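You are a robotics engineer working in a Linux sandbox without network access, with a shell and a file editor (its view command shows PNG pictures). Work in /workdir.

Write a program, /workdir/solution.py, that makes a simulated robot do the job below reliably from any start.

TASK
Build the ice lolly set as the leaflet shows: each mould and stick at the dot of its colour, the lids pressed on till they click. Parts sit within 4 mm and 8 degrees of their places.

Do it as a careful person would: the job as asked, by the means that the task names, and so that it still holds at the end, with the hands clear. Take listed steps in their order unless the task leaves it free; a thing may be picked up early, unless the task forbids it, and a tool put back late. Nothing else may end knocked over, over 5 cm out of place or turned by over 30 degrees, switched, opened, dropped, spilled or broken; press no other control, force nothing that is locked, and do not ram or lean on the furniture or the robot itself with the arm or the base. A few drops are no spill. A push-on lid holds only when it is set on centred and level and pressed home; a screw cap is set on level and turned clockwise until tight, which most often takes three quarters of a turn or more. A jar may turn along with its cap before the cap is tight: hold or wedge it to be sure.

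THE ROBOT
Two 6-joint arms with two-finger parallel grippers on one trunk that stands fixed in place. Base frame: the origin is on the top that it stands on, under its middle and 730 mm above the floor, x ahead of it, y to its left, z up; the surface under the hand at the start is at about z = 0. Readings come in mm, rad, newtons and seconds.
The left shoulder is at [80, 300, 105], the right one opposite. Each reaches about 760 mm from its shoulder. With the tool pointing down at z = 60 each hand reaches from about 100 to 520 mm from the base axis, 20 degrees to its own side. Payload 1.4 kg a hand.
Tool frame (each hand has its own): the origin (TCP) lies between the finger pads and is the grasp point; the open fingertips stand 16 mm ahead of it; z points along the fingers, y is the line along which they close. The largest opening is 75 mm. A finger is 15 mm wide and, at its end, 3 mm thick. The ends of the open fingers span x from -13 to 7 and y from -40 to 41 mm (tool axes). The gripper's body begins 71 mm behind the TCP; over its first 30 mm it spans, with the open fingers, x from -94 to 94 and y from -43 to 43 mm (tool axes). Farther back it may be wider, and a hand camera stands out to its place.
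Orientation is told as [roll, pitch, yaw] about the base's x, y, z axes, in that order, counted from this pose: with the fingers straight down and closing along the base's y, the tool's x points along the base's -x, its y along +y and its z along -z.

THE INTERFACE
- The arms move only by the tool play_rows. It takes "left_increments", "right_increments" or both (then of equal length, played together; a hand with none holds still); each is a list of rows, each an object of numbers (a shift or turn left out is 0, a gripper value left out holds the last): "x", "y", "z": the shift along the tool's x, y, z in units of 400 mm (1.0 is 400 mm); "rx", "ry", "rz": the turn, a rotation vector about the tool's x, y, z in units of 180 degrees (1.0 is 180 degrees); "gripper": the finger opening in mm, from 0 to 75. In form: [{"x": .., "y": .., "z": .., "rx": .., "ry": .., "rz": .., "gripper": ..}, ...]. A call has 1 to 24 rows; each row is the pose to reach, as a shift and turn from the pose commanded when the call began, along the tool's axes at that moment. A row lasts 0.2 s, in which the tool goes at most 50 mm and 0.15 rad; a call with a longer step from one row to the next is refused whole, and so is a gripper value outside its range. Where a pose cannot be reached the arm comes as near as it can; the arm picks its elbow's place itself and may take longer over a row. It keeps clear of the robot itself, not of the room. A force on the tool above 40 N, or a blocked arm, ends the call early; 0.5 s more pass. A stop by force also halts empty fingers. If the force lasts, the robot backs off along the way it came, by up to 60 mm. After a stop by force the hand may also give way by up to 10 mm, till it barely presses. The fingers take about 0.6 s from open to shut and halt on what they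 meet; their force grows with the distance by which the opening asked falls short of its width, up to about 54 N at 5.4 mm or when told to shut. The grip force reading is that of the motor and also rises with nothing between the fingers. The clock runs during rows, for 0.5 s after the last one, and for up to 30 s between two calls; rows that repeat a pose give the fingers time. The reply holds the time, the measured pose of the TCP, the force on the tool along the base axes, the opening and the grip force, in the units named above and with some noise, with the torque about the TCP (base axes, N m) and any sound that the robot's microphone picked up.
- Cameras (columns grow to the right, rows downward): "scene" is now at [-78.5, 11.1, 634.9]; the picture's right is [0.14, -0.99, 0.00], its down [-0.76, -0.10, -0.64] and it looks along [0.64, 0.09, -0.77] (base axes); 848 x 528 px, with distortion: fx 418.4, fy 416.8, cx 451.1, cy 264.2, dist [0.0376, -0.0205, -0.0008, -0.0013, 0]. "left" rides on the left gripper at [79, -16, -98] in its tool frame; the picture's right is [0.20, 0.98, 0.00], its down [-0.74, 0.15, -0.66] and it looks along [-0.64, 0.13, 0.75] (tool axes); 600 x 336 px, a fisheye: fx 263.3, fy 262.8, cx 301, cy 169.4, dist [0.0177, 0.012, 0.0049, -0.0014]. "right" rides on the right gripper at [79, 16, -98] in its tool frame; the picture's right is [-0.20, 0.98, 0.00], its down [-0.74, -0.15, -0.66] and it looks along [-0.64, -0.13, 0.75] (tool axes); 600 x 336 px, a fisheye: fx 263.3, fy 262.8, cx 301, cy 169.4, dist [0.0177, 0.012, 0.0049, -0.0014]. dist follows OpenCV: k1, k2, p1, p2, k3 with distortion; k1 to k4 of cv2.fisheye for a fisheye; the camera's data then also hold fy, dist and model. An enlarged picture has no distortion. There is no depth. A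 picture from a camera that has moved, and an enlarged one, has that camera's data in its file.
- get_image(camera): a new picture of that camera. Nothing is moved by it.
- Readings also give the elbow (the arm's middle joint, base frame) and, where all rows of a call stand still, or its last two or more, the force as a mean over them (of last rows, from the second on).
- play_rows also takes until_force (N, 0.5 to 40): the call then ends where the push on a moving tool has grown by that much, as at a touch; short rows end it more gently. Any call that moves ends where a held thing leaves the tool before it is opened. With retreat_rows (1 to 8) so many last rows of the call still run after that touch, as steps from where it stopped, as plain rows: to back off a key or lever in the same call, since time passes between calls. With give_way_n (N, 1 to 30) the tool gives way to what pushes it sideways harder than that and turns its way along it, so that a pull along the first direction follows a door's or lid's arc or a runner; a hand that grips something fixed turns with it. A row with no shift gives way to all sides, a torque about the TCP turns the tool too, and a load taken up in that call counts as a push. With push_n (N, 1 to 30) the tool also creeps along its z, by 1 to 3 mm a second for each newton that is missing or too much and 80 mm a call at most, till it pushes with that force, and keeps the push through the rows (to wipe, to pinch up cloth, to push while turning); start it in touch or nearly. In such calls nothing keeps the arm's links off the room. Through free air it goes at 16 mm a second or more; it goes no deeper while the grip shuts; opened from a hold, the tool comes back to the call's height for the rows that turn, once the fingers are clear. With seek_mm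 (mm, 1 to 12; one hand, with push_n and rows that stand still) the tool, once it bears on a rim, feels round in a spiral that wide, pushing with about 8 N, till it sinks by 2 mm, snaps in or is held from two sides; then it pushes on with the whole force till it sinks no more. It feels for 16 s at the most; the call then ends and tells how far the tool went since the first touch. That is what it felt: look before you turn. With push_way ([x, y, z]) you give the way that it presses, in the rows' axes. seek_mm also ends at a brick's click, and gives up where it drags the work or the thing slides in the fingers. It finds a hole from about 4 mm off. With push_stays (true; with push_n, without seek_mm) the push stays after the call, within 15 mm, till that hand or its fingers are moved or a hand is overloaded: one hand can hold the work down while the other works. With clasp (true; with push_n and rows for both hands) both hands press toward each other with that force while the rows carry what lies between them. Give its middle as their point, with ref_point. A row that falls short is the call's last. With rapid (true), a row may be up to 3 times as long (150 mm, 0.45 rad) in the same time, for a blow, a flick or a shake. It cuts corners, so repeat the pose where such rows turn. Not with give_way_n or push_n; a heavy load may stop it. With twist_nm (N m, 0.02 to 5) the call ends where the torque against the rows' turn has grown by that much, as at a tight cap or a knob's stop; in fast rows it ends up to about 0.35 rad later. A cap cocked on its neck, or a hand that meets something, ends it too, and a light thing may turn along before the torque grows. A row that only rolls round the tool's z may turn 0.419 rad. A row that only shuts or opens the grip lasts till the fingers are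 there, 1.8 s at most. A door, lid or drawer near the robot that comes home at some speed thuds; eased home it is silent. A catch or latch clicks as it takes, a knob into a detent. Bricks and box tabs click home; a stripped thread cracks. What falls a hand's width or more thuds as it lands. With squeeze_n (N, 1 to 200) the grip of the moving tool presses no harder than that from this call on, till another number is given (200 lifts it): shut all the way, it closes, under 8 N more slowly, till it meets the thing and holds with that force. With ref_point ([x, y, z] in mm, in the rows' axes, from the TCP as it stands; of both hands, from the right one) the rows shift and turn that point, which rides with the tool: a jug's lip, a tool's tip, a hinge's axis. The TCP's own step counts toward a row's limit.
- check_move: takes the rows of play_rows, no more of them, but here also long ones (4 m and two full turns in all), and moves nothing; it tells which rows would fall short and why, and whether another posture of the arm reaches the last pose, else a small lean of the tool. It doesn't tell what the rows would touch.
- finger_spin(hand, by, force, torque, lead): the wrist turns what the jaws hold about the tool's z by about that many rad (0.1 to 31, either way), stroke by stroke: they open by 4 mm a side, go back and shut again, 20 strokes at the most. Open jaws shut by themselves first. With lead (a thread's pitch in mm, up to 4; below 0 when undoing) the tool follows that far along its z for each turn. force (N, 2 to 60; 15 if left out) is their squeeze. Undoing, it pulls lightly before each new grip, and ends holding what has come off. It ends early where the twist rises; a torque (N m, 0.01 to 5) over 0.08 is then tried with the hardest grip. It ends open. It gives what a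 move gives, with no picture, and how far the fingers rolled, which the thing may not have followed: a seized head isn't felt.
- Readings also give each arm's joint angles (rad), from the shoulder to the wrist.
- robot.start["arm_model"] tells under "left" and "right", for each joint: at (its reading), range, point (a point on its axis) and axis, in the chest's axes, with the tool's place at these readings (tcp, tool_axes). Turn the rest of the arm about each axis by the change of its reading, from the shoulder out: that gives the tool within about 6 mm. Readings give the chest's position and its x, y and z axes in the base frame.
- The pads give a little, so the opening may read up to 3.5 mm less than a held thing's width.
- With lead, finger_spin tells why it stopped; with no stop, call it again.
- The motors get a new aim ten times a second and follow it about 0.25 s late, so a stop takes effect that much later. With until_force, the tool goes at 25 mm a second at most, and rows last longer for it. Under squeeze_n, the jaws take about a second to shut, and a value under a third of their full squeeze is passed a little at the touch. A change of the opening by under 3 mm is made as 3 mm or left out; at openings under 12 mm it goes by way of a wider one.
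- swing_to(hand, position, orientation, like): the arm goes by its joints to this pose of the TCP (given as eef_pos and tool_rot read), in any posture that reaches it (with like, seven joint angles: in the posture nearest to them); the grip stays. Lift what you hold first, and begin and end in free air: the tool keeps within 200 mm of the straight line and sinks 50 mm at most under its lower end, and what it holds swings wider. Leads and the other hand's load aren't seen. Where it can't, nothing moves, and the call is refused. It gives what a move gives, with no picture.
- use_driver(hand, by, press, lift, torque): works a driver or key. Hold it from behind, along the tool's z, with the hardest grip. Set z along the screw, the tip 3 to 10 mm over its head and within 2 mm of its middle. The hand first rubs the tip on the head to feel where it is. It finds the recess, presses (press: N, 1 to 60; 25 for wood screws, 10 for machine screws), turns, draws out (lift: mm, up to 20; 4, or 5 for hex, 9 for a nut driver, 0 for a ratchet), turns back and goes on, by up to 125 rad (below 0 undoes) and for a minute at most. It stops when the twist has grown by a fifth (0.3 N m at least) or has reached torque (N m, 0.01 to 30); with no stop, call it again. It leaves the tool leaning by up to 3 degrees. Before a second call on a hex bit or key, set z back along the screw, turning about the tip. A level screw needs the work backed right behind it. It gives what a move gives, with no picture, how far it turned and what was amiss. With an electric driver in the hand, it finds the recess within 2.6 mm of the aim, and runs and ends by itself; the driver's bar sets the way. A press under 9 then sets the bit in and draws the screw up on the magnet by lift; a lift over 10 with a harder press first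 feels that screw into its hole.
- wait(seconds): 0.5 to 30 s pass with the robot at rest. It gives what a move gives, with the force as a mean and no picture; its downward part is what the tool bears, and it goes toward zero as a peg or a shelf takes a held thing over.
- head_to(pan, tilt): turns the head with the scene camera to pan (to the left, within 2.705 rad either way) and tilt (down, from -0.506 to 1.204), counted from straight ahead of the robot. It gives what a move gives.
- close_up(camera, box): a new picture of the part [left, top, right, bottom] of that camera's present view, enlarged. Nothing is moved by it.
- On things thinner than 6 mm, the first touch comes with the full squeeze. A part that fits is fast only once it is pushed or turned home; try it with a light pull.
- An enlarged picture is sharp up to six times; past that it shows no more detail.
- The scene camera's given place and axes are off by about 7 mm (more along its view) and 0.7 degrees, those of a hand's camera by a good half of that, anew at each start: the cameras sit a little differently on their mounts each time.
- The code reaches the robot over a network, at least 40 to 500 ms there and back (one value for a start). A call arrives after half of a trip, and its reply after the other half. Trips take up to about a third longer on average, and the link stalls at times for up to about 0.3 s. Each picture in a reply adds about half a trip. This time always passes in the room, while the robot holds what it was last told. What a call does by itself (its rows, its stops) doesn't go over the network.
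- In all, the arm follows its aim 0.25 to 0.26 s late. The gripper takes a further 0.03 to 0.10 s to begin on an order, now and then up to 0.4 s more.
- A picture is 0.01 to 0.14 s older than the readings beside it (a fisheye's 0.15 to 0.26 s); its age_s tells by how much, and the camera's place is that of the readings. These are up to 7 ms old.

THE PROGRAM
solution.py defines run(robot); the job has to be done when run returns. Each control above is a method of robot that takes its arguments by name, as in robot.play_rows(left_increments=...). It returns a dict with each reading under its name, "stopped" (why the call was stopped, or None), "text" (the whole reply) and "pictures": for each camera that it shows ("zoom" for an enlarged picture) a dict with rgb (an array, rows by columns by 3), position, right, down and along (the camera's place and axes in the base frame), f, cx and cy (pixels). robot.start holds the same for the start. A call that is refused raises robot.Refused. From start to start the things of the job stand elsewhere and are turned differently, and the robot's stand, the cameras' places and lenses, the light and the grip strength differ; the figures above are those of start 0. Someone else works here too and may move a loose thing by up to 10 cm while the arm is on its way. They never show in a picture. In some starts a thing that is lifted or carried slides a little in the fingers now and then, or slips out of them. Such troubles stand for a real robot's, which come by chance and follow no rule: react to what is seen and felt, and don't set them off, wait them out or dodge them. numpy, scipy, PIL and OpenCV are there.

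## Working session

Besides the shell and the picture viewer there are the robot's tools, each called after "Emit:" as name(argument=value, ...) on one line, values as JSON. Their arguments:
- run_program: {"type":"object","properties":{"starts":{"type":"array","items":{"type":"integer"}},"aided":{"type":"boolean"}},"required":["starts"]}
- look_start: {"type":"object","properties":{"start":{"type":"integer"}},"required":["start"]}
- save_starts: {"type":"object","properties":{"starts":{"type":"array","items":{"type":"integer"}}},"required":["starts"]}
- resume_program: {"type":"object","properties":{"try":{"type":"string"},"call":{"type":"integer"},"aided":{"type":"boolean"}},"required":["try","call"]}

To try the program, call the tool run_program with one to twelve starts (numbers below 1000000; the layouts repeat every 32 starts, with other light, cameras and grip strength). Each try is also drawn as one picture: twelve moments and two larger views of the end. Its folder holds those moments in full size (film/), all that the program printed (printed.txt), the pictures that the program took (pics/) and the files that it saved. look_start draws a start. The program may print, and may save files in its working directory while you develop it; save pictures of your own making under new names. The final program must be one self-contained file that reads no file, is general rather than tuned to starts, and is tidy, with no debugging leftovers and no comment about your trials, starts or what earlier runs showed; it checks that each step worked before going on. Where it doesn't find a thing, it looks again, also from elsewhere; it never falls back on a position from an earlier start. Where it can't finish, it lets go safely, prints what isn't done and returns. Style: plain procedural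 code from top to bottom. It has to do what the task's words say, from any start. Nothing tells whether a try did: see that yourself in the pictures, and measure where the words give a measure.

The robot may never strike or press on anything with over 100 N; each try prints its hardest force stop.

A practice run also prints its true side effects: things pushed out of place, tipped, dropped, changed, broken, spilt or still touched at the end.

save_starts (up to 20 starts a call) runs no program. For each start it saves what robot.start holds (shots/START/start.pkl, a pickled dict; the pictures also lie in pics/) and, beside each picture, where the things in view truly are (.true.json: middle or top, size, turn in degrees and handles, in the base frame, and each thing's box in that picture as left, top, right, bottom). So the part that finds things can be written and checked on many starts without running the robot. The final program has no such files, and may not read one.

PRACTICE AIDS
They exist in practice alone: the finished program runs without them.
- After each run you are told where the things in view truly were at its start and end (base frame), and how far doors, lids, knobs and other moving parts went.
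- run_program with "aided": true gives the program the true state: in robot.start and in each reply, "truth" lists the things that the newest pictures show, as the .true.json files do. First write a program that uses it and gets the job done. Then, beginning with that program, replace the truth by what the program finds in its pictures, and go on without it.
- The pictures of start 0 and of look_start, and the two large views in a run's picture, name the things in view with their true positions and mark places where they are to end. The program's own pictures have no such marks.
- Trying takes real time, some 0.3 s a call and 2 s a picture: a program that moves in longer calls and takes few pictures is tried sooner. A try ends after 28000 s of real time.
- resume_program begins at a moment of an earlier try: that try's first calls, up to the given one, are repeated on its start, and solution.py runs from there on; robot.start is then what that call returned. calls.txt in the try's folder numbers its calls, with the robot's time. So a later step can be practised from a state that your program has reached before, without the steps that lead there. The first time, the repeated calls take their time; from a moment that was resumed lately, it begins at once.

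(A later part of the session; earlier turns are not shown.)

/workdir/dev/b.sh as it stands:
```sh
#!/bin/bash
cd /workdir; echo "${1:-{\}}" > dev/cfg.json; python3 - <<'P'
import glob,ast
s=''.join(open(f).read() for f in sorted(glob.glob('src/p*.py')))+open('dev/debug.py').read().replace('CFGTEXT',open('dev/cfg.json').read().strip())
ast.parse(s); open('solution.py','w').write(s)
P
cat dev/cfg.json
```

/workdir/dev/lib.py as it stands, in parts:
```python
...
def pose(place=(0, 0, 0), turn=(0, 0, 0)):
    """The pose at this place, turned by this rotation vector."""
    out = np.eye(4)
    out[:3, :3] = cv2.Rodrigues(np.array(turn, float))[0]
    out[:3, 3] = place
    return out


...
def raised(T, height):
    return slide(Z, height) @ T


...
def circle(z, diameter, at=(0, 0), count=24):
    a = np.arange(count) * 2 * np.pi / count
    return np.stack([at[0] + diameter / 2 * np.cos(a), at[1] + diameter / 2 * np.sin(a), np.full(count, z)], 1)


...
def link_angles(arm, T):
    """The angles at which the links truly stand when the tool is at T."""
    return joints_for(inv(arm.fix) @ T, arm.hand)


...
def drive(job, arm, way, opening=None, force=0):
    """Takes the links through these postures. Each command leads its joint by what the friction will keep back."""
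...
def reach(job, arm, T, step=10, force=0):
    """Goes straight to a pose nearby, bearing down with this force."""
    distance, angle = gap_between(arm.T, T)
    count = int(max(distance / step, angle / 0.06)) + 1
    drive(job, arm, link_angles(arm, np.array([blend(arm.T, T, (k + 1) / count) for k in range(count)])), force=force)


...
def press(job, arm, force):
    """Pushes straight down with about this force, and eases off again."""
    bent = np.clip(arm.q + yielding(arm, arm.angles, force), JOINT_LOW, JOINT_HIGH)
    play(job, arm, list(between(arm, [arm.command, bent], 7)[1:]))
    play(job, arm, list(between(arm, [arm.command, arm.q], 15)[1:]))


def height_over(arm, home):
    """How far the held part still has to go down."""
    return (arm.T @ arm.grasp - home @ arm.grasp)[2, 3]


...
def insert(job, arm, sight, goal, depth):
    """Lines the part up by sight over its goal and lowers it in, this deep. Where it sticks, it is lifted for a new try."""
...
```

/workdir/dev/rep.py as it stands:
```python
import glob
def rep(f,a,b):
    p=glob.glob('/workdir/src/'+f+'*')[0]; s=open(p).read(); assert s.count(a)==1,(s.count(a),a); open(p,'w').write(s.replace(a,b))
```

```bash
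cd /workdir; python3 - <<'P'
import sys; sys.path.insert(0,'dev')
from rep import rep
rep('p8','''    """Presses the lid harder and harder till it clicks, unless it stands on the mould's rim."""
    clicks = job.clicks
    reach(job, arm, raised(home, -1), 3)
    for force in (8, 22, 31):
        if job.clicks == clicks and (force < 10 or height_over(arm, home) < 4):
            press(job, arm, force)
''','''    """Presses the lid harder and harder till it clicks. On the mould's rim it is only rubbed round, to find the mouth."""
    clicks, rim = job.clicks, 4 if job.failures else 3.2
    reach(job, arm, raised(home, -1), 3)
    if height_over(arm, home) > rim:
        rounds = [pose(point) @ home for diameter in (5, 9) for point in circle(1, diameter, count=12)]
        drive(job, arm, link_angles(arm, np.array(rounds)))
        reach(job, arm, raised(home, -1), 3)
    for force in (8, 22, 31):
        if job.clicks == clicks and (force < 10 or height_over(arm, home) < rim):
            press(job, arm, force)
''')
P
sed -n '/^\[626/,/^\[779/p' runs/056_start161/log.txt | grep -vE "route" | cut -c1-230 | head -90
```

```text
[626 808s 797r]   look place hand [ 0.8 -1.3  0.5 -0.1 -0.   0. ] | [-0.3  0.4  0.6  0.  -0.1 -0.4] | lid 0.91/295 mould 0.72/72
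[626 808s 797r] PLACED white lid [317.9  95.7  89.1] yaw -78.5 tilt 0.1 m 0.91/295 off [ 0.8 -0.4  0.6]
[631 815s 804r] PLAN DRAG white lid [153.5 309.2   7.5] yaw -38.3 tilt 0.0 m 0.92/189 right 11.563312918168513 [ 24.4 -24.9] [-45.1  69.9 -55.5]
[635 830s 808r]     settle (3, 2) x 2 z 67.2 left [-2.6 -0.1 -2.1] 0.3deg F [3.  5.7 0.3]
[637 830s 809r]   look come_to hand [ 1.1  1.2 -3.8 -0.1  0.   0. ] | [-0.1 -0.4  0.4  0.7  0.8 -0.1] | lid 0.90/329
[638 832s 810r]     settle (1.5, 3) x 1 z 54.4 left [-1.3  0.1  0.4] 0.3deg F [4.3 7.9 1.7]
[641 836s 811r]     settle (1.2, 3) x 3 z 35.4 left [-0.4  0.8 -0.3] 0.1deg F [ 1.6  4.1 -0.6]
[644 840s 812r]     press 3 moved [ 0.1  0.4 -1. ] high None clicks 4
[649 845s 815r]   look leave hand [ 0.7  0.6 -0.3  0.1  0.1  0.1] | [-2.   3.7  0.1  1.3  1.2  0.6] | lid 0.20/372
[649 845s 815r] FORGET leave white lid [175.7 287.5   7.6] yaw -37.7 tilt 1.8 m 0.20/372
[654 854s 821r]   stand [ 0.1  0.1  0.  -0.   0.  -0. ] 0.45
[657 854s 826r] survey ('scene',) missing []
[657 854s 826r]     white lid [154.6 305.9   7.5] yaw -217.5 tilt 0.0 m 1.00/158
[658 854s 831r] PRINT Trying again: no lid can be taken hold of
[663 863s 841r] PLAN DRAG white lid [154.6 305.9   7.5] yaw -217.5 tilt 0.0 m 1.00/158 right 8.446539766592798 [ -15.2 -102.7] [-26.7  50.6 -82.1]
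[667 878s 845r]     settle (3, 2) x 2 z 67.4 left [0.4 2.  4.6] 0.8deg F [ -3.3 -10.3  -2.1]
[669 878s 848r]   look come_to hand [ 0.1 -0.5 -3.2  0.1  0.1 -0. ] | [-0.1 -0.4  0.5  0.1  0.   0.2] | lid 1.00/245
[670 880s 848r]     settle (1.5, 3) x 1 z 54.8 left [-0.3  0.3 -3. ] 0.1deg F [2.1 3.8 0.6]
[671 881s 849r]     settle (1.2, 3) x 1 z 35.8 left [-0.5  0.  -1.1] 0.3deg F [0.8 2.6 1.2]
[674 885s 851r]     press 3 moved [-0.1 -0.3 -1.1] high None clicks 4
[680 895s 858r]   look leave hand [-1.8 -0.2  1.6  0.2 -0.   0. ] | [-0.3  0.1 -0.   0.1 -0.  -1.5] | lid 0.05/311
[680 895s 858r] FORGET leave white lid [139.  202.9   7.5] yaw -218.9 tilt 0.1 m 0.05/311
[685 903s 865r]   stand [-0. -0.  0.  0.  0.  0.] 0.46
[691 903s 874r] survey ('scene',) missing []
[691 903s 874r]     white lid [149.  253.3  10.6] yaw -233.3 tilt 40.7 m 1.00/205
[692 903s 879r] PLAN white lid [149.  253.3  10.6] yaw -233.3 tilt 40.7 m 1.00/205 x None right cost 9.3 skew 0 tilt 49 ['48 [-3.5  0.  20.4] [ 0.2  0.  -1. ]'] 
[695 922s 884r]     settle (3, 2) x 1 z 55.1 left [ 0.8  0.7 -0.3] 0.1deg F [-2.2 -6.1 -0.2]
[697 922s 886r]   look come_to hand [ 3.  -2.5 -2.5  0.3  0.3  0.2] | [  0.2  -1.2  -0.  -12.5  -9.5  -0.5] | lid 0.60/296
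[697 922s 886r] FORGET come_to white lid [149.1 252.1  10.7] yaw -233.9 tilt 24.9 m 0.60/296
[697 922s 886r] PRINT Trying again: the white lid is not where it was
[703 934s 894r]   stand [-0.  0.  0. -0.  0.  0.] 0.44
[708 934s 903r] survey ('scene',) missing []
[708 934s 903r]     white lid [149.  253.3  10.6] yaw -233.3 tilt 40.7 m 1.00/205
[709 934s 907r] PLAN white lid [149.  253.3  10.6] yaw -233.3 tilt 40.7 m 1.00/205 x -100 left cost 5.8 skew 14 tilt 26 ['48 [ 5.3  0.  22.3] [-0.3  0.  -1. ]'] 
[711 949s 910r]     settle (3, 2) x 1 z 62.1 left [-0.9  0.6 -0.3] 0.3deg F [ 0.6 -0.2  1.7]
[713 949s 912r]   look come_to hand [ 2.  -1.4 -1.9 -0.  -0.1  0. ] | [-0.1 -0.   0.1 -0.   0.1  0.1] | lid 1.00/253
[714 951s 913r]     settle (1.5, 3) x 1 z 49.2 left [-0.2  0.3 -0.8] 0.2deg F [0.6 0.1 1.6]
[715 952s 913r]    TEXT ["left hand out of reach, approached as far as the arm can: row 2 (row 2: the arm would meet the robot's body; short by 10.0 mm and 0.0 rad)"]
[715 952s 913r] PRINT Trying again: the left arm was stopped: out of reach
[721 965s 925r] PLAN white lid [148.9 253.3  10.7] yaw -233.3 tilt 40.7 m 1.00/253 x None right cost 9.5 skew 0 tilt 51 ['48 [-4.1  0.  21.8] [ 0.2  0.  -1. ]'] 
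[725 980s 930r]     settle (3, 2) x 1 z 55.9 left [ 1.9 -0.   0.3] 0.2deg F [0.5 0.3 2.4]
[727 980s 932r]   look come_to hand [ 0.8  1.1 -1.7 -0.1 -0.  -0.1] | [-0.1 -0.3  0.2  0.4  0.8  0.3] | lid 0.72/322
[728 982s 933r]     settle (1.5, 3) x 1 z 42.9 left [0.3 1.2 0. ] 0.2deg F [1.5 2.  1. ]
[731 985s 935r]     settle (1.1, 4) x 3 z 18.9 left [-0.8 -0.  -1.7] 0.2deg F [ 1.5  1.3 -1. ]
[732 987s 935r]     fingers 0 45 -> 46.9 43.4
[735 989s 939r]   look see_held hand [ 0.2 -0.8 -0.8 -0.1  0.1  0. ] | [-1.3  0.7 -0.2  0.1  0.5  0.1] | lid 0.76/216
[737 1000s 950r]     settle (1.5, 3) x 1 z 28.5 left [ 0.9  0.4 -2.1] 0.2deg F [1.1 0.7 2.1]
[740 1003s 951r]     settle (1, 3) x 3 z 20.5 left [ 0.7 -0.4 -4.2] 0.2deg F [0.4 1.7 7.3]
[741 1004s 952r]     fingers 57.0 -> 57.0 0.0
[744 1006s 955r]   look leave hand [-0.1  0.5 -1.7 -0.   0.   0. ] | [-1.6  1.2  0.3  0.7  0.7  0.4] | lid 0.97/272
[746 1006s 957r] PLAN white lid [178.3 -14.2   7.8] yaw -243.7 tilt 1.0 m 0.97/272 x -100 left cost 2.3 skew 0 tilt 10 ['48 [ 4.   0.  20.5] [-0.2  0.  -1. ]'] 
[749 1018s 961r]     settle (3, 2) x 1 z 57.9 left [-0.9 -1.2 -1.3] 0.2deg F [ 1.1 -1.7  2.4]
[751 1018s 963r]   look come_to hand [ 0.  -0.5 -1.8  0.2 -0.1 -0.1] | [-0.  -0.2  0.3 -0.9 -0.2 -0.4] | lid 0.95/313
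[752 1020s 964r]     settle (1.5, 3) x 1 z 45.2 left [-0.4 -1.3 -0.1] 0.4deg F [ 0.4 -2.   0.9]
[755 1024s 965r]     settle (1.1, 4) x 3 z 21.2 left [ 0.4 -0.8  0.4] 0.1deg F [-1.1  2.7 -1.1]
[756 1026s 966r]     fingers 0 45 -> 46.9 44.9
[759 1028s 969r]   look see_held hand [-0.6 -0.1 -0.4 -0.1  0.   0.1] | [-0.4 -0.4 -1.5  0.5  0.   0.2] | lid 0.79/232
[762 1032s 974r]   stand [-0.1 -0.   0.  -0.  -0.   0. ] 0.42
[764 1032s 976r]   look aim hand [ 0.4 -1.6 -0.3  0.3 -0.4  0.4] | [-0.  -0.3  0.2  0.6 -1.   0.2] [-0.1  0.3  0.   0.  -0.  -0.1] | lid 0.88/178 base 0.51/647 frame 1.00/33 deck 0.96/723 mould 0.60/54 mould 0.86/190 lid 0.79/162
[765 1035s 977r]     settle (2, 2) x 1 z 120.6 left [-1.5  1.1 -0.7] 0.2deg F [ 2.5 -1.8  1.4]
[767 1038s 978r]     settle (1.2, 3) x 2 z 111.6 left [-0.4  0.2  0.2] 0.1deg F [-0.1 -0.3 -0.1]
[769 1038s 981r]   look aim hand [ 0.8 -1.1 -0.5  0.  -0.2  0.1] | [-0.1  0.1  0.1 -0.1  0.7  0.1] [ 0.  0.  0.  0.  0. -0.] | lid 0.89/174 base 0.51/624 frame 1.00/34 deck 0.97/655 mould 0.52/44 mould 0.74/104 lid 0.83/147
[770 1040s 982r]     settle (0.6, 7) x 1 z 108.7 left [-0.3 -0.1  0.7] 0.1deg F [ 2.6 -3.2  1.2]
[773 1044s 985r]     press 8 moved [-0.4  0.1  0.1] high 1.3 clicks 4
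[774 1046s 988r]    TEXT ['heard: snap']
[775 1047s 989r]     press 22 moved [-0.1  0.4 -1.4] high -0.1 clicks 5
[776 1048s 989r]     fingers 57.0 -> 57.0 0.1
[779 1050s 992r]   look place hand [ 0.9 -1.   0.4 -0.  -0.1  0. ] | [ 0.3 -0.4  0.5 -0.  -0.   0.4] | lid 0.91/300 mould 0.58/78
```

```bash
cd /workdir; dev/b.sh '{"keep":1}'; df -h /workdir | tail -1; du -sh runs
```

```text
{"keep":1}
/dev/vda        252G   22G   60G  27% /
20G	runs
```

Emit:
run_program(starts=[149,150,151,152,153,154,155,157,158,159,160,180])

```text
start 149: the program ran to its end; ended at 917 s after 844 calls; force stops 0; side effects: none; picture: runs/059_start149/film.png
truly, at the start (base frame, mm): lolly stand base middle [381.0, 44.0, 13.0], turned -88.0 degrees; end frame middle [405.0, -292.0, 43.0], turned 6.0 degrees; end frame middle [469.0, -285.0, 43.0], turned 6.0 degrees; mould deck middle [365.0, -199.0, 24.0], turned 6.0 degrees; lolly mould middle [392.0, 483.0, 38.0], turned -17.0 degrees; lolly stick middle [443.0, 344.0, 58.0], turned 0.0 degrees; lolly mould middle [584.0, 427.0, 11.0], turned 163.0 degrees; lolly stick middle [337.0, 344.0, 58.0], turned 0.0 degrees; lolly mould middle [326.0, 486.0, 38.0], turned 145.0 degrees; lolly stick middle [499.0, 344.0, 58.0], turned 0.0 degrees; lolly mould middle [444.0, 418.0, 47.0], turned 0.0 degrees; lolly stick middle [391.0, 344.0, 58.0], turned 0.0 degrees; lolly mould middle [257.0, 440.0, 47.0], turned -14.0 degrees; lolly stick middle [283.0, 344.0, 58.0], turned 0.0 degrees; lolly filler middle [493.0, 9.0, 32.0], turned -143.0 degrees; drip lid middle [336.0, 266.0, 17.0], turned 0.0 degrees
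truly, at the end (base frame, mm): lolly stand base middle [381.0, 44.0, 13.0], turned -88.0 degrees; end frame middle [376.0, 176.0, 46.0], turned 92.0 degrees; end frame middle [385.0, -87.0, 46.0], turned 92.0 degrees; mould deck middle [381.0, 45.0, 65.0], turned -88.0 degrees; lolly mould middle [378.0, 145.0, 50.0], turned -88.0 degrees; lolly stick middle [377.0, 145.0, 85.0], turned -88.0 degrees; lolly mould middle [379.0, 105.0, 50.0], turned -88.0 degrees; lolly stick middle [379.0, 105.0, 85.0], turned -88.0 degrees; lolly mould middle [380.0, 65.0, 50.0], turned -88.0 degrees; lolly stick middle [379.0, 65.0, 85.0], turned -88.0 degrees; lolly mould middle [381.0, 25.0, 50.0], turned -88.0 degrees; lolly stick middle [381.0, 25.0, 85.0], turned -88.0 degrees; lolly mould middle [383.0, -15.0, 50.0], turned -88.0 degrees; lolly stick middle [382.0, -15.0, 85.0], turned -88.0 degrees; lolly filler middle [385.0, -56.0, 66.0], turned -151.0 degrees; drip lid middle [381.0, 25.0, 89.0], turned -88.0 degrees
Trying again: the orange mould is not where it was
The set is built.
seated 19 calls 844 real 957

start 150: the program ran to its end; ended at 1080 s after 770 calls; force stops 0; side effects: none; picture: runs/059_start150/film.png
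truly, at the start (base frame, mm): lolly stand base middle [324.0, 38.0, 13.0], turned -93.0 degrees; end frame middle [370.0, -266.0, 43.0], turned 0.0 degrees; end frame middle [435.0, -266.0, 43.0], turned 0.0 degrees; mould deck middle [340.0, -170.0, 24.0], turned 0.0 degrees; lolly mould middle [328.0, 503.0, 38.0], turned -70.0 degrees; lolly stick middle [396.0, 354.0, 58.0], turned 2.0 degrees; lolly mould middle [525.0, 448.0, 38.0], turned 67.0 degrees; lolly stick middle [289.0, 351.0, 58.0], turned 2.0 degrees; lolly mould middle [287.0, 425.0, 47.0], turned 2.0 degrees; lolly stick middle [451.0, 356.0, 58.0], turned 2.0 degrees; lolly mould middle [405.0, 481.0, 38.0], turned 121.0 degrees; lolly stick middle [343.0, 353.0, 58.0], turned 2.0 degrees; lolly mould middle [247.0, 514.0, 38.0], turned 48.0 degrees; lolly stick middle [235.0, 350.0, 58.0], turned 2.0 degrees; lolly filler middle [357.0, -371.0, 32.0], turned -102.0 degrees; drip lid middle [291.0, 273.0, 17.0], turned 2.0 degrees
truly, at the end (base frame, mm): lolly stand base middle [324.0, 38.0, 13.0], turned -93.0 degrees; end frame middle [330.0, 170.0, 46.0], turned 88.0 degrees; end frame middle [319.0, -94.0, 46.0], turned 88.0 degrees; mould deck middle [324.0, 38.0, 65.0], turned -92.0 degrees; lolly mould middle [328.0, 138.0, 50.0], turned 88.0 degrees; lolly stick middle [327.0, 138.0, 85.0], turned -92.0 degrees; lolly mould middle [326.0, 98.0, 50.0], turned -92.0 degrees; lolly stick middle [326.0, 98.0, 85.0], turned -92.0 degrees; lolly mould middle [324.0, 58.0, 50.0], turned -92.0 degrees; lolly stick middle [324.0, 58.0, 85.0], turned -92.0 degrees; lolly mould middle [323.0, 18.0, 50.0], turned 87.0 degrees; lolly stick middle [323.0, 18.0, 85.0], turned -92.0 degrees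; lolly mould middle [321.0, -22.0, 50.0], turned -92.0 degrees; lolly stick middle [320.0, -22.0, 85.0], turned -92.0 degrees; lolly filler middle [320.0, -63.0, 66.0], turned 64.0 degrees; drip lid middle [323.0, 18.0, 89.0], turned -93.0 degrees
Trying again: the stand is not to be seen
The set is built.
seated 19 calls 770 real 987

start 151: the program ran to its end; ended at 884 s after 833 calls; force stops 0; side effects: none; picture: runs/059_start151/film.png
truly, at the start (base frame, mm): lolly stand base middle [405.0, -13.0, 13.0], turned -89.0 degrees; end frame middle [420.0, -316.0, 43.0], turned 0.0 degrees; end frame middle [485.0, -316.0, 43.0], turned 0.0 degrees; mould deck middle [390.0, -220.0, 24.0], turned 0.0 degrees; lolly mould middle [395.0, 427.0, 38.0], turned -32.0 degrees; lolly stick middle [444.0, 294.0, 58.0], turned 0.0 degrees; lolly mould middle [565.0, 359.0, 11.0], turned -155.0 degrees; lolly stick middle [335.0, 294.0, 58.0], turned 0.0 degrees; lolly mould middle [332.0, 438.0, 38.0], turned 73.0 degrees; lolly stick middle [498.0, 294.0, 58.0], turned 0.0 degrees; lolly mould middle [462.0, 440.0, 38.0], turned -160.0 degrees; lolly stick middle [390.0, 294.0, 58.0], turned 0.0 degrees; lolly mould middle [190.0, 381.0, 38.0], turned -102.0 degrees; lolly stick middle [282.0, 294.0, 58.0], turned 0.0 degrees; lolly filler middle [291.0, -392.0, 32.0], turned -46.0 degrees; drip lid middle [339.0, 190.0, 17.0], turned -14.0 degrees
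truly, at the end (base frame, mm): lolly stand base middle [405.0, -13.0, 13.0], turned -89.0 degrees; end frame middle [403.0, 119.0, 46.0], turned 91.0 degrees; end frame middle [407.0, -145.0, 46.0], turned 91.0 degrees; mould deck middle [405.0, -14.0, 65.0], turned -89.0 degrees; lolly mould middle [404.0, 86.0, 50.0], turned 91.0 degrees; lolly stick middle [404.0, 86.0, 85.0], turned -89.0 degrees; lolly mould middle [405.0, 46.0, 50.0], turned 91.0 degrees; lolly stick middle [404.0, 46.0, 85.0], turned -89.0 degrees; lolly mould middle [405.0, 6.0, 50.0], turned -89.0 degrees; lolly stick middle [406.0, 6.0, 85.0], turned -88.0 degrees; lolly mould middle [406.0, -34.0, 50.0], turned 91.0 degrees; lolly stick middle [406.0, -34.0, 85.0], turned -89.0 degrees; lolly mould middle [406.0, -74.0, 50.0], turned 91.0 degrees; lolly stick middle [407.0, -74.0, 85.0], turned -89.0 degrees; lolly filler middle [406.0, -116.0, 66.0], turned 123.0 degrees; drip lid middle [406.0, -34.0, 89.0], turned -89.0 degrees
Trying again: the yellow mould lies badly in the fingers
The set is built.
seated 19 calls 833 real 931

start 152: the program ran to its end; ended at 928 s after 791 calls; force stops 0; side effects: none; picture: runs/059_start152/film.png
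truly, at the start (base frame, mm): lolly stand base middle [373.0, 10.0, 13.0], turned -91.0 degrees; end frame middle [385.0, -340.0, 43.0], turned -3.0 degrees; end frame middle [450.0, -343.0, 43.0], turned -3.0 degrees; mould deck middle [361.0, -242.0, 24.0], turned -3.0 degrees; lolly mould middle [390.0, 368.0, 47.0], turned 0.0 degrees; lolly stick middle [443.0, 294.0, 58.0], turned 0.0 degrees; lolly mould middle [498.0, 368.0, 47.0], turned 0.0 degrees; lolly stick middle [337.0, 294.0, 58.0], turned 0.0 degrees; lolly mould middle [336.0, 368.0, 47.0], turned 0.0 degrees; lolly stick middle [499.0, 294.0, 58.0], turned 0.0 degrees; lolly mould middle [444.0, 368.0, 47.0], turned 0.0 degrees; lolly stick middle [391.0, 294.0, 58.0], turned 0.0 degrees; lolly mould middle [233.0, 371.0, 38.0], turned 8.0 degrees; lolly stick middle [283.0, 294.0, 58.0], turned 0.0 degrees; lolly filler middle [481.0, -122.0, 32.0], turned -15.0 degrees; drip lid middle [322.0, 249.0, 17.0], turned -84.0 degrees
truly, at the end (base frame, mm): lolly stand base middle [373.0, 10.0, 13.0], turned -91.0 degrees; end frame middle [376.0, 142.0, 46.0], turned 89.0 degrees; end frame middle [371.0, -122.0, 46.0], turned 89.0 degrees; mould deck middle [374.0, 11.0, 65.0], turned -91.0 degrees; lolly mould middle [376.0, 111.0, 50.0], turned -91.0 degrees; lolly stick middle [375.0, 111.0, 85.0], turned -91.0 degrees; lolly mould middle [375.0, 71.0, 50.0], turned -91.0 degrees; lolly stick middle [376.0, 71.0, 85.0], turned -91.0 degrees; lolly mould middle [375.0, 31.0, 50.0], turned -91.0 degrees; lolly stick middle [375.0, 31.0, 85.0], turned -91.0 degrees; lolly mould middle [374.0, -9.0, 50.0], turned -91.0 degrees; lolly stick middle [374.0, -9.0, 85.0], turned -91.0 degrees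; lolly mould middle [373.0, -49.0, 50.0], turned -91.0 degrees; lolly stick middle [373.0, -50.0, 85.0], turned -91.0 degrees; lolly filler middle [372.0, -91.0, 66.0], turned 52.0 degrees; drip lid middle [374.0, -9.0, 89.0], turned -91.0 degrees
The set is built.
seated 19 calls 791 real 920

start 153: the program ran to its end; ended at 1352 s after 967 calls; force stops 0; side effects: none; picture: runs/059_start153/film.png
truly, at the start (base frame, mm): lolly stand base middle [409.0, 3.0, 13.0], turned -109.0 degrees; end frame middle [405.0, -312.0, 43.0], turned 2.0 degrees; end frame middle [470.0, -309.0, 43.0], turned 2.0 degrees; mould deck middle [371.0, -217.0, 24.0], turned 2.0 degrees; lolly mould middle [369.0, 441.0, 38.0], turned 109.0 degrees; lolly stick middle [443.0, 294.0, 58.0], turned 0.0 degrees; lolly mould middle [552.0, 319.0, 38.0], turned -69.0 degrees; lolly stick middle [337.0, 294.0, 58.0], turned 0.0 degrees; lolly mould middle [336.0, 368.0, 47.0], turned 0.0 degrees; lolly stick middle [499.0, 294.0, 58.0], turned 0.0 degrees; lolly mould middle [444.0, 368.0, 47.0], turned 0.0 degrees; lolly stick middle [391.0, 294.0, 58.0], turned 0.0 degrees; lolly mould middle [241.0, 429.0, 38.0], turned -111.0 degrees; lolly stick middle [283.0, 294.0, 58.0], turned 0.0 degrees; lolly filler middle [581.0, -353.0, 32.0], turned 124.0 degrees; drip lid middle [336.0, 216.0, 17.0], turned 0.0 degrees
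truly, at the end (base frame, mm): lolly stand base middle [409.0, 3.0, 13.0], turned -109.0 degrees; end frame middle [453.0, 128.0, 46.0], turned 71.0 degrees; end frame middle [365.0, -121.0, 46.0], turned 71.0 degrees; mould deck middle [409.0, 2.0, 65.0], turned -109.0 degrees; lolly mould middle [443.0, 97.0, 50.0], turned 71.0 degrees; lolly stick middle [443.0, 97.0, 85.0], turned 71.0 degrees; lolly mould middle [429.0, 59.0, 50.0], turned -109.0 degrees; lolly stick middle [429.0, 58.0, 85.0], turned 71.0 degrees; lolly mould middle [416.0, 21.0, 50.0], turned -109.0 degrees; lolly stick middle [416.0, 20.0, 85.0], turned 71.0 degrees; lolly mould middle [403.0, -17.0, 50.0], turned -109.0 degrees; lolly stick middle [403.0, -18.0, 85.0], turned 71.0 degrees; lolly mould middle [390.0, -54.0, 50.0], turned 71.0 degrees; lolly stick middle [390.0, -54.0, 85.0], turned -109.0 degrees; lolly filler middle [376.0, -94.0, 66.0], turned 175.0 degrees; drip lid middle [403.0, -17.0, 89.0], turned 70.0 degrees
Trying again: the purple mould does not go in
The set is built.
seated 19 calls 967 real 1323

start 154: the program ran to its end; ended at 1050 s after 1080 calls; force stops 0; side effects: none; picture: runs/059_start154/film.png
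truly, at the start (base frame, mm): lolly stand base middle [374.0, -13.0, 13.0], turned -92.0 degrees; end frame middle [416.0, -346.0, 43.0], turned 8.0 degrees; end frame middle [480.0, -337.0, 43.0], turned 8.0 degrees; mould deck middle [372.0, -256.0, 24.0], turned 8.0 degrees; lolly mould middle [405.0, 420.0, 38.0], turned -11.0 degrees; lolly stick middle [443.0, 294.0, 58.0], turned 0.0 degrees; lolly mould middle [547.0, 371.0, 38.0], turned -32.0 degrees; lolly stick middle [337.0, 294.0, 58.0], turned 0.0 degrees; lolly mould middle [311.0, 365.0, 47.0], turned 172.0 degrees; lolly stick middle [499.0, 294.0, 58.0], turned 0.0 degrees; lolly mould middle [464.0, 460.0, 38.0], turned -32.0 degrees; lolly stick middle [391.0, 294.0, 58.0], turned 0.0 degrees; lolly mould middle [239.0, 377.0, 38.0], turned -24.0 degrees; lolly stick middle [283.0, 294.0, 58.0], turned 0.0 degrees; lolly filler middle [469.0, -65.0, 32.0], turned 128.0 degrees; drip lid middle [336.0, 226.0, 17.0], turned 3.0 degrees
truly, at the end (base frame, mm): lolly stand base middle [369.0, -11.0, 13.0], turned -95.0 degrees; end frame middle [380.0, 120.0, 46.0], turned 85.0 degrees; end frame middle [357.0, -143.0, 46.0], turned 85.0 degrees; mould deck middle [370.0, -11.0, 90.0], turned -95.0 degrees; lolly mould middle [377.0, 89.0, 50.0], turned -96.0 degrees; lolly stick middle [443.0, 294.0, 58.0], turned 0.0 degrees; lolly mould middle [374.0, 50.0, 50.0], turned -95.0 degrees; lolly stick middle [337.0, 294.0, 58.0], turned 0.0 degrees; lolly mould middle [370.0, 10.0, 50.0], turned 85.0 degrees; lolly stick middle [499.0, 294.0, 58.0], turned 0.0 degrees; lolly mould middle [201.0, 0.0, 38.0], turned -33.0 degrees; lolly stick middle [391.0, 294.0, 58.0], turned 0.0 degrees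; lolly mould middle [365.0, -69.0, 50.0], turned -95.0 degrees; lolly stick middle [283.0, 294.0, 58.0], turned 0.0 degrees; lolly filler middle [469.0, -65.0, 32.0], turned 128.0 degrees; drip lid middle [336.0, 226.0, 17.0], turned 3.0 degrees
ellow mould is not as it was
Trying again: the seat of the yellow mould is not as it was
Trying again: the seat of the yellow mould is not as it was
Trying again: the seat of the yellow mould is not as it was
Trying again: the seat of the yellow mould is not as it was
Trying again: the seat of the yellow mould is not as it was
Trying again: the seat of the yellow mould is not as it was
Trying again: the seat of the yellow mould is not as it was
Trying again: the seat of the yellow mould is not as it was
Trying again: the seat of the yellow mould is not as it was
Trying again: the seat of the yellow mould is not as it was
Trying again: the seat of the yellow mould is not as it was
Trying again: the seat of the yellow mould is not as it was
Trying again: the seat of the yellow mould is not as it was
Trying again: the seat of the yellow mould is not as it was
Trying again: the seat of the yellow mould is not as it was
Trying again: the seat of the yellow mould is not as it was
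Trying again: the seat of the yellow mould is not as it was
Trying again: the seat of the yellow mould is not as it was
Trying again: the seat of the yellow mould is not as it was
Trying again: the seat of the yellow mould is not as it was
Trying again: the seat of the yellow mould is not as it was
Trying again: the seat of the yellow mould is not as it was
Trying again: the seat of the yellow mould is not as it was
Trying again: the seat of the yellow mould is not as it was
Trying again: the seat of the yellow mould is not as it was
Trying again: the seat of the yellow mould is not as it was
Trying again: the seat of the yellow mould is not as it was
Trying again: the seat of the yellow mould is not as it was
Trying again: the seat of the yellow mould is not as it was
Trying again: the seat of the yellow mould is not as it was
Trying again: the seat of the yellow mould is not as it was
Trying again: the seat of the yellow mould is not as it was
Trying again: the seat of the yellow mould is not as it was
Trying again: the seat of the yellow mould is not as it was
Trying again: the seat of the yellow mould is not as it was
Trying again: the seat of the yellow mould is not as it was
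Trying again: the seat of the yellow mould is not as it was
Trying again: the seat of the yellow mould is not as it was
Not in place: purple stick, yellow stick, yellow mould, red stick, orange stick, green stick, pink filler, white lid, white lid, white lid, white lid, white lid
seated 7 calls 1080 real 1313

start 155: the program ran to its end; ended at 847 s after 815 calls; force stops 0; side effects: none; picture: runs/059_start155/film.png
truly, at the start (base frame, mm): lolly stand base middle [408.0, -6.0, 13.0], turned -81.0 degrees; end frame middle [420.0, -316.0, 43.0], turned 0.0 degrees; end frame middle [485.0, -316.0, 43.0], turned 0.0 degrees; mould deck middle [390.0, -220.0, 24.0], turned 0.0 degrees; lolly mould middle [390.0, 368.0, 47.0], turned 0.0 degrees; lolly stick middle [443.0, 294.0, 58.0], turned 0.0 degrees; lolly mould middle [576.0, 372.0, 38.0], turned -56.0 degrees; lolly stick middle [337.0, 294.0, 58.0], turned 0.0 degrees; lolly mould middle [333.0, 445.0, 11.0], turned -35.0 degrees; lolly stick middle [499.0, 294.0, 58.0], turned 0.0 degrees; lolly mould middle [444.0, 368.0, 47.0], turned 0.0 degrees; lolly stick middle [391.0, 294.0, 58.0], turned 0.0 degrees; lolly mould middle [271.0, 473.0, 38.0], turned -32.0 degrees; lolly stick middle [283.0, 294.0, 58.0], turned 0.0 degrees; lolly filler middle [292.0, -381.0, 32.0], turned -162.0 degrees; drip lid middle [336.0, 204.0, 17.0], turned -146.0 degrees
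truly, at the end (base frame, mm): lolly stand base middle [408.0, -6.0, 13.0], turned -81.0 degrees; end frame middle [388.0, 125.0, 46.0], turned 99.0 degrees; end frame middle [429.0, -136.0, 46.0], turned 99.0 degrees; mould deck middle [409.0, -6.0, 65.0], turned -81.0 degrees; lolly mould middle [394.0, 93.0, 50.0], turned -81.0 degrees; lolly stick middle [394.0, 93.0, 85.0], turned -80.0 degrees; lolly mould middle [400.0, 53.0, 50.0], turned -81.0 degrees; lolly stick middle [401.0, 53.0, 85.0], turned -80.0 degrees; lolly mould middle [406.0, 13.0, 50.0], turned 99.0 degrees; lolly stick middle [407.0, 13.0, 85.0], turned -81.0 degrees; lolly mould middle [413.0, -26.0, 50.0], turned -81.0 degrees; lolly stick middle [413.0, -27.0, 85.0], turned -81.0 degrees; lolly mould middle [419.0, -66.0, 50.0], turned -81.0 degrees; lolly stick middle [419.0, -66.0, 85.0], turned -81.0 degrees; lolly filler middle [425.0, -106.0, 66.0], turned 16.0 degrees; drip lid middle [406.0, 13.0, 89.0], turned 99.0 degrees
The set is built.
seated 19 calls 815 real 909

start 157: the program ran to its end; ended at 1113 s after 892 calls; force stops 0; side effects: none; picture: runs/059_start157/film.png
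truly, at the start (base frame, mm): lolly stand base middle [410.0, -22.0, 13.0], turned -91.0 degrees; end frame middle [378.0, -349.0, 43.0], turned -9.0 degrees; end frame middle [442.0, -359.0, 43.0], turned -9.0 degrees; mould deck middle [363.0, -249.0, 24.0], turned -9.0 degrees; lolly mould middle [377.0, 447.0, 38.0], turned -177.0 degrees; lolly stick middle [443.0, 294.0, 58.0], turned 0.0 degrees; lolly mould middle [517.0, 439.0, 38.0], turned -1.0 degrees; lolly stick middle [337.0, 294.0, 58.0], turned 0.0 degrees; lolly mould middle [336.0, 368.0, 47.0], turned 0.0 degrees; lolly stick middle [499.0, 294.0, 58.0], turned 0.0 degrees; lolly mould middle [439.0, 443.0, 38.0], turned 7.0 degrees; lolly stick middle [391.0, 294.0, 58.0], turned 0.0 degrees; lolly mould middle [226.0, 342.0, 38.0], turned -93.0 degrees; lolly stick middle [283.0, 294.0, 58.0], turned 0.0 degrees; lolly filler middle [595.0, -293.0, 32.0], turned -173.0 degrees; drip lid middle [336.0, 216.0, 17.0], turned 0.0 degrees
truly, at the end (base frame, mm): lolly stand base middle [410.0, -22.0, 13.0], turned -91.0 degrees; end frame middle [412.0, 110.0, 46.0], turned 89.0 degrees; end frame middle [408.0, -154.0, 46.0], turned 89.0 degrees; mould deck middle [409.0, -22.0, 65.0], turned -91.0 degrees; lolly mould middle [410.0, 79.0, 50.0], turned 89.0 degrees; lolly stick middle [410.0, 79.0, 85.0], turned -90.0 degrees; lolly mould middle [410.0, 39.0, 50.0], turned -91.0 degrees; lolly stick middle [410.0, 39.0, 85.0], turned -90.0 degrees; lolly mould middle [410.0, -1.0, 50.0], turned -91.0 degrees; lolly stick middle [409.0, -2.0, 85.0], turned -91.0 degrees; lolly mould middle [409.0, -41.0, 50.0], turned -91.0 degrees; lolly stick middle [409.0, -42.0, 85.0], turned -91.0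 degrees; lolly mould middle [409.0, -81.0, 50.0], turned 89.0 degrees; lolly stick middle [408.0, -82.0, 85.0], turned -91.0 degrees; lolly filler middle [408.0, -123.0, 66.0], turned -99.0 degrees; drip lid middle [409.0, -41.0, 89.0], turned -91.0 degrees
Trying again: the white lid lies badly in the fingers
The set is built.
seated 19 calls 892 real 1034

start 158: the program ran to its end; ended at 1104 s after 828 calls; force stops 0; side effects: none; picture: runs/059_start158/film.png
truly, at the start (base frame, mm): lolly stand base middle [400.0, -5.0, 13.0], turned -94.0 degrees; end frame middle [401.0, -316.0, 43.0], turned 5.0 degrees; end frame middle [466.0, -311.0, 43.0], turned 5.0 degrees; mould deck middle [363.0, -223.0, 24.0], turned 5.0 degrees; lolly mould middle [390.0, 368.0, 47.0], turned 0.0 degrees; lolly stick middle [443.0, 294.0, 58.0], turned 0.0 degrees; lolly mould middle [600.0, 349.0, 11.0], turned 6.0 degrees; lolly stick middle [337.0, 294.0, 58.0], turned 0.0 degrees; lolly mould middle [344.0, 438.0, 38.0], turned 133.0 degrees; lolly stick middle [499.0, 294.0, 58.0], turned 0.0 degrees; lolly mould middle [472.0, 423.0, 38.0], turned -110.0 degrees; lolly stick middle [391.0, 294.0, 58.0], turned 0.0 degrees; lolly mould middle [194.0, 401.0, 19.0], turned -80.0 degrees; lolly stick middle [283.0, 294.0, 58.0], turned 0.0 degrees; lolly filler middle [262.0, -310.0, 41.0], turned 146.0 degrees; drip lid middle [336.0, 195.0, 17.0], turned -97.0 degrees
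truly, at the end (base frame, mm): lolly stand base middle [400.0, -5.0, 13.0], turned -94.0 degrees; end frame middle [408.0, 127.0, 46.0], turned 86.0 degrees; end frame middle [391.0, -137.0, 46.0], turned 86.0 degrees; mould deck middle [399.0, -4.0, 65.0], turned -94.0 degrees; lolly mould middle [406.0, 96.0, 50.0], turned -94.0 degrees; lolly stick middle [406.0, 96.0, 85.0], turned -93.0 degrees; lolly mould middle [403.0, 55.0, 50.0], turned -93.0 degrees; lolly stick middle [403.0, 56.0, 85.0], turned -93.0 degrees; lolly mould middle [400.0, 16.0, 50.0], turned 86.0 degrees; lolly stick middle [400.0, 16.0, 85.0], turned -93.0 degrees; lolly mould middle [398.0, -24.0, 50.0], turned -94.0 degrees; lolly stick middle [397.0, -24.0, 85.0], turned -93.0 degrees; lolly mould middle [395.0, -64.0, 50.0], turned -94.0 degrees; lolly stick middle [395.0, -64.0, 85.0], turned -93.0 degrees; lolly filler middle [393.0, -106.0, 66.0], turned 154.0 degrees; drip lid middle [400.0, 16.0, 89.0], turned 86.0 degrees
Trying again: the pink filler is not where it was
The set is built.
seated 19 calls 828 real 1003

start 159: the program ran to its end; ended at 911 s after 814 calls; force stops 0; side effects: none; picture: runs/059_start159/film.png
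truly, at the start (base frame, mm): lolly stand base middle [325.0, 51.0, 13.0], turned -82.0 degrees; end frame middle [370.0, -266.0, 43.0], turned 0.0 degrees; end frame middle [435.0, -266.0, 43.0], turned 0.0 degrees; mould deck middle [340.0, -170.0, 24.0], turned 0.0 degrees; lolly mould middle [314.0, 474.0, 38.0], turned -62.0 degrees; lolly stick middle [393.0, 344.0, 58.0], turned 0.0 degrees; lolly mould middle [428.0, 487.0, 38.0], turned -103.0 degrees; lolly stick middle [287.0, 344.0, 58.0], turned 0.0 degrees; lolly mould middle [286.0, 418.0, 47.0], turned 0.0 degrees; lolly stick middle [449.0, 344.0, 58.0], turned 0.0 degrees; lolly mould middle [394.0, 418.0, 47.0], turned 0.0 degrees; lolly stick middle [341.0, 344.0, 58.0], turned 0.0 degrees; lolly mould middle [214.0, 502.0, 38.0], turned -154.0 degrees; lolly stick middle [233.0, 344.0, 58.0], turned 0.0 degrees; lolly filler middle [476.0, -362.0, 32.0], turned 115.0 degrees; drip lid middle [285.0, 239.0, 17.0], turned -95.0 degrees
truly, at the end (base frame, mm): lolly stand base middle [325.0, 51.0, 13.0], turned -82.0 degrees; end frame middle [344.0, -80.0, 46.0], turned 98.0 degrees; end frame middle [306.0, 181.0, 46.0], turned 98.0 degrees; mould deck middle [325.0, 51.0, 65.0], turned -82.0 degrees; lolly mould middle [311.0, 149.0, 50.0], turned -82.0 degrees; lolly stick middle [311.0, 150.0, 85.0], turned -81.0 degrees; lolly mould middle [316.0, 110.0, 50.0], turned 98.0 degrees; lolly stick middle [316.0, 110.0, 85.0], turned -81.0 degrees; lolly mould middle [322.0, 70.0, 50.0], turned -82.0 degrees; lolly stick middle [322.0, 70.0, 85.0], turned -82.0 degrees; lolly mould middle [327.0, 30.0, 50.0], turned -82.0 degrees; lolly stick middle [327.0, 31.0, 85.0], turned -82.0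 degrees; lolly mould middle [333.0, -9.0, 50.0], turned 98.0 degrees; lolly stick middle [333.0, -9.0, 85.0], turned -81.0 degrees; lolly filler middle [339.0, -51.0, 66.0], turned -164.0 degrees; drip lid middle [333.0, -9.0, 89.0], turned 98.0 degrees
Trying again: the left arm was stopped: out of reach
Trying again: the left arm was stopped: out of reach
The set is built.
seated 19 calls 814 real 962

start 160: the program ran to its end; ended at 1042 s after 846 calls; force stops 0; side effects: none; picture: runs/059_start160/film.png
truly, at the start (base frame, mm): lolly stand base middle [322.0, 51.0, 13.0], turned -81.0 degrees; end frame middle [370.0, -266.0, 43.0], turned 0.0 degrees; end frame middle [435.0, -266.0, 43.0], turned 0.0 degrees; mould deck middle [340.0, -170.0, 24.0], turned 0.0 degrees; lolly mould middle [379.0, 516.0, 38.0], turned 46.0 degrees; lolly stick middle [393.0, 344.0, 58.0], turned 0.0 degrees; lolly mould middle [540.0, 356.0, 11.0], turned 164.0 degrees; lolly stick middle [287.0, 344.0, 58.0], turned 0.0 degrees; lolly mould middle [295.0, 473.0, 38.0], turned -112.0 degrees; lolly stick middle [449.0, 344.0, 58.0], turned 0.0 degrees; lolly mould middle [394.0, 418.0, 47.0], turned 0.0 degrees; lolly stick middle [341.0, 344.0, 58.0], turned 0.0 degrees; lolly mould middle [208.0, 483.0, 38.0], turned -105.0 degrees; lolly stick middle [233.0, 344.0, 58.0], turned 0.0 degrees; lolly filler middle [392.0, -364.0, 32.0], turned -83.0 degrees; drip lid middle [286.0, 266.0, 17.0], turned 0.0 degrees
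truly, at the end (base frame, mm): lolly stand base middle [322.0, 51.0, 13.0], turned -81.0 degrees; end frame middle [301.0, 182.0, 46.0], turned 99.0 degrees; end frame middle [343.0, -79.0, 46.0], turned 99.0 degrees; mould deck middle [322.0, 51.0, 65.0], turned -81.0 degrees; lolly mould middle [307.0, 149.0, 50.0], turned -81.0 degrees; lolly stick middle [307.0, 150.0, 85.0], turned -81.0 degrees; lolly mould middle [312.0, 111.0, 50.0], turned 99.0 degrees; lolly stick middle [312.0, 111.0, 85.0], turned -81.0 degrees; lolly mould middle [319.0, 70.0, 50.0], turned 99.0 degrees; lolly stick middle [319.0, 71.0, 85.0], turned -81.0 degrees; lolly mould middle [326.0, 31.0, 50.0], turned -81.0 degrees; lolly stick middle [326.0, 31.0, 85.0], turned -82.0 degrees; lolly mould middle [331.0, -8.0, 50.0], turned 99.0 degrees; lolly stick middle [331.0, -8.0, 85.0], turned -81.0 degrees; lolly filler middle [338.0, -50.0, 66.0], turned 95.0 degrees; drip lid middle [331.0, -8.0, 89.0], turned -81.0 degrees
The set is built.
seated 19 calls 846 real 1015

start 180: the program ran to its end; ended at 1047 s after 871 calls; force stops 0; side effects: none; picture: runs/059_start180/film.png
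truly, at the start (base frame, mm): lolly stand base middle [403.0, -2.0, 13.0], turned -106.0 degrees; end frame middle [399.0, -338.0, 43.0], turned -7.0 degrees; end frame middle [463.0, -346.0, 43.0], turned -7.0 degrees; mould deck middle [381.0, -239.0, 24.0], turned -7.0 degrees; lolly mould middle [384.0, 453.0, 38.0], turned 158.0 degrees; lolly stick middle [443.0, 294.0, 58.0], turned 0.0 degrees; lolly mould middle [462.0, 441.0, 38.0], turned 103.0 degrees; lolly stick middle [337.0, 294.0, 58.0], turned 0.0 degrees; lolly mould middle [336.0, 368.0, 47.0], turned 0.0 degrees; lolly stick middle [499.0, 294.0, 58.0], turned 0.0 degrees; lolly mould middle [444.0, 368.0, 47.0], turned 0.0 degrees; lolly stick middle [391.0, 294.0, 58.0], turned 0.0 degrees; lolly mould middle [316.0, 442.0, 38.0], turned 154.0 degrees; lolly stick middle [283.0, 294.0, 58.0], turned 0.0 degrees; lolly filler middle [640.0, -291.0, 32.0], turned -64.0 degrees; drip lid middle [336.0, 216.0, 17.0], turned 0.0 degrees
truly, at the end (base frame, mm): lolly stand base middle [403.0, -2.0, 13.0], turned -106.0 degrees; end frame middle [439.0, 125.0, 46.0], turned 74.0 degrees; end frame middle [366.0, -129.0, 46.0], turned 74.0 degrees; mould deck middle [403.0, -3.0, 65.0], turned -106.0 degrees; lolly mould middle [431.0, 93.0, 50.0], turned 74.0 degrees; lolly stick middle [431.0, 92.0, 85.0], turned 74.0 degrees; lolly mould middle [419.0, 55.0, 50.0], turned 74.0 degrees; lolly stick middle [419.0, 54.0, 85.0], turned 74.0 degrees; lolly mould middle [408.0, 16.0, 50.0], turned -106.0 degrees; lolly stick middle [408.0, 16.0, 85.0], turned -106.0 degrees; lolly mould middle [397.0, -22.0, 50.0], turned -106.0 degrees; lolly stick middle [397.0, -22.0, 85.0], turned -106.0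 degrees; lolly mould middle [386.0, -61.0, 50.0], turned -106.0 degrees; lolly stick middle [385.0, -61.0, 85.0], turned -105.0 degrees; lolly filler middle [376.0, -100.0, 66.0], turned -9.0 degrees; drip lid middle [397.0, -22.0, 89.0], turned 74.0 degrees
The set is built.
seated 19 calls 871 real 1017
```

```bash
cd /workdir; grep -n -E "PLAN|PLACED|FAILED|PRINT|TEXT" runs/059_start154/log.txt | cut -c1-220 | head -40
```

```text
61:[82 113s 127r] PLAN blue frame [ 421.9 -344.2   43. ] yaw -170.6 tilt 0.0 m 0.98/152 x -132 right cost 1.3 skew 0 tilt 36 ['56 [ 5.2  0.  45.8] [-0.6  0.  -0.8]'] 
79:[114 142s 156r] PLACED blue frame [379.9 120.6  45.8] yaw -91.4 tilt 0.4 m 0.95/207 off [-0.2 -0.2 -0.2]
80:[116 142s 160r] PLAN blue frame [ 486.2 -333.9   43. ] yaw 9.4 tilt 0.0 m 1.00/155 x 132 right cost 1.2 skew 0 tilt 17 ['56 [-3.7  0.  47.4] [ 0.3  0.  -1. ]'] 
98:[145 170s 188r] PLACED blue frame [ 371.8 -143.1   45.7] yaw 88.3 tilt 0.2 m 0.94/183 off [-0.4 -0.1 -0.3]
99:[147 170s 190r] PLAN blue deck [ 376.  -253.5   24. ] yaw 9.2 tilt 0.0 m 0.99/1353 x 0 right cost 1.4 skew 0 tilt 17 ['17 [ 0.  -4.8 11.7] [ 0.   0.3 -1. ]'] 
118:[174 193s 212r] PLACED blue deck [376.3 -11.6  65.1] yaw -91.8 tilt 0.1 m 0.96/2161 off [ 0.1 -0.1  0.1]
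119:[176 193s 215r] PLAN purple mould [236.6 377.3  37.5] yaw -203.7 tilt 0.0 m 0.84/165 x 60 left cost 3.0 skew 0 tilt 35 ['40 [ 9.   0.  77.5] [-0.6  0.  -0.8]'] 
144:[215 237s 257r] PLACED purple mould [373.6 -71.3  49.8] yaw 88.2 tilt 0.2 m 0.93/252 off [-0.2 -0.6  0.3]
145:[217 237s 260r] PLAN red mould [309.7 366.8  46.5] yaw -6.7 tilt 0.0 m 1.00/165 x -20 left cost 2.6 skew 0 tilt 27 ['22 [ 0.  -6.6 76.5] [ 0.   0.5 -0.9]'] 
168:[253 273s 299r] PLACED red mould [375.2   8.1  50.2] yaw -92.7 tilt 0.3 m 0.82/224 off [ 0.4 -1.3  0.7]
169:[255 273s 302r] PLAN orange mould [545.3 375.1  37.5] yaw -212.2 tilt 0.0 m 0.98/170 x -60 left cost 3.2 skew 0 tilt 33 ['22 [ 0.   8.7 77.6] [ 0.  -0.5 -0.8]'] 
190:[284 300s 329r] PLACED orange mould [376.2  47.9  50.4] yaw 88.0 tilt 0.2 m 0.80/202 off [ 0.6 -1.6  0.9]
191:[286 300s 331r] PLAN green mould [403.3 422.8  37.5] yaw -190.6 tilt 0.0 m 1.00/173 x -100 left cost 2.7 skew 0 tilt 23 ['22 [ 0.   6.2 77.8] [ 0.  -0.4 -0.9]'] 
213:[323 338s 367r] PLACED green mould [377.3  86.3  50.1] yaw 88.2 tilt 1.6 m 0.76/166 off [ 2.2 -1.6  0.6]
214:[325 338s 370r] PLAN yellow mould [461.1 463.   37.5] yaw -211.6 tilt 0.0 m 0.89/184 x 20 left cost 5.5 skew 0 tilt 67 ['22 [ 0.  12.1 70.9] [ 0.  -0.9 -0.4]'] 
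223:[344 368s 394r] FAILED yellow mould [376.8 -28.2 124. ] yaw 88.6 tilt 0.8 m 0.85/290 off [-3.4  0.9 74.5]
224:[344 368s 394r] PRINT Trying again: the stand is not to be seen
243:[377 400s 432r] FAILED yellow mould [373.5 -31.5 119. ] yaw 86.9 tilt 0.9 m 0.82/224 off [ 0.8 -1.4 69.5]
244:[377 400s 432r] PRINT Trying again: the seat of the yellow mould is not as it was
247:[383 402s 439r] FAILED yellow mould [373.  -31.7 118. ] yaw 87.4 tilt 0.8 m 0.84/201 off [ 2.5  1.3 68.5]
248:[383 402s 439r] PRINT Trying again: the stand is not to be seen
255:[400 424s 462r] PLAN yellow mould [ 211.5 -149.1   37.5] yaw -19.5 tilt 1.2 m 0.89/330 x 20 right cost 2.1 skew 0 tilt 20 ['40 [-6.5  0.  79.4] [ 0.4  0.  -0.9]'] 
269:[420 447s 484r] FAILED yellow mould [370.1 -32.2 125. ] yaw 86.1 tilt 0.4 m 0.81/284 off [ 2.9  1.  75.5]
270:[420 447s 484r] PRINT Trying again: the seat of the yellow mould is not as it was
275:[428 450s 492r] FAILED yellow mould [366.7 -32.2 126.5] yaw 86.0 tilt 0.3 m 0.80/277 off [ 3.2 -2.4 77. ]
276:[428 450s 492r] PRINT Trying again: the seat of the yellow mould is not as it was
281:[436 454s 501r] FAILED yellow mould [367.7 -31.4 127.6] yaw 86.6 tilt 0.7 m 0.79/281 off [ 2.2 -1.4 78.1]
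282:[436 454s 501r] PRINT Trying again: the seat of the yellow mould is not as it was
289:[450 473s 522r] PLAN yellow mould [192.2 -43.8  37.8] yaw 13.0 tilt 0.6 m 0.99/313 x 20 right cost 2.2 skew 0 tilt 21 ['40 [-6.   0.  78.5] [ 0.3  0.  -0.9]'] 
300:[465 485s 536r] FAILED yellow mould [370.7 -29.  130.7] yaw 85.5 tilt 0.7 m 0.80/286 off [-0.3  1.2 81.2]
301:[465 485s 536r] PRINT Trying again: the seat of the yellow mould is not as it was
306:[473 489s 546r] FAILED yellow mould [370.5 -28.6 131.3] yaw 85.5 tilt 0.9 m 0.92/283 off [-0.6  1.  81.8]
307:[473 489s 546r] PRINT Trying again: the seat of the yellow mould is not as it was
312:[481 492s 558r] FAILED yellow mould [370.4 -28.2 130.1] yaw 85.7 tilt 0.6 m 0.80/266 off [-1.1  1.  80.6]
313:[481 492s 558r] PRINT Trying again: the seat of the yellow mould is not as it was
320:[496 513s 585r] PLAN yellow mould [181.3 -38.7  37.8] yaw 70.3 tilt 0.8 m 0.95/308 x 20 right cost 2.3 skew 0 tilt 29 ['40 [-7.5  0.  77.5] [ 0.5  0.  -0.9]'] 
331:[511 525s 601r] FAILED yellow mould [366.7 -28.  128.5] yaw 86.9 tilt 0.6 m 0.79/294 off [-1.2 -2.9 79. ]
332:[511 525s 601r] PRINT Trying again: the seat of the yellow mould is not as it was
337:[519 528s 610r] FAILED yellow mould [368.3 -28.4 128.1] yaw 86.3 tilt 0.8 m 0.76/297 off [-0.9 -1.1 78.6]
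338:[519 528s 610r] PRINT Trying again: the seat of the yellow mould is not as it was
```

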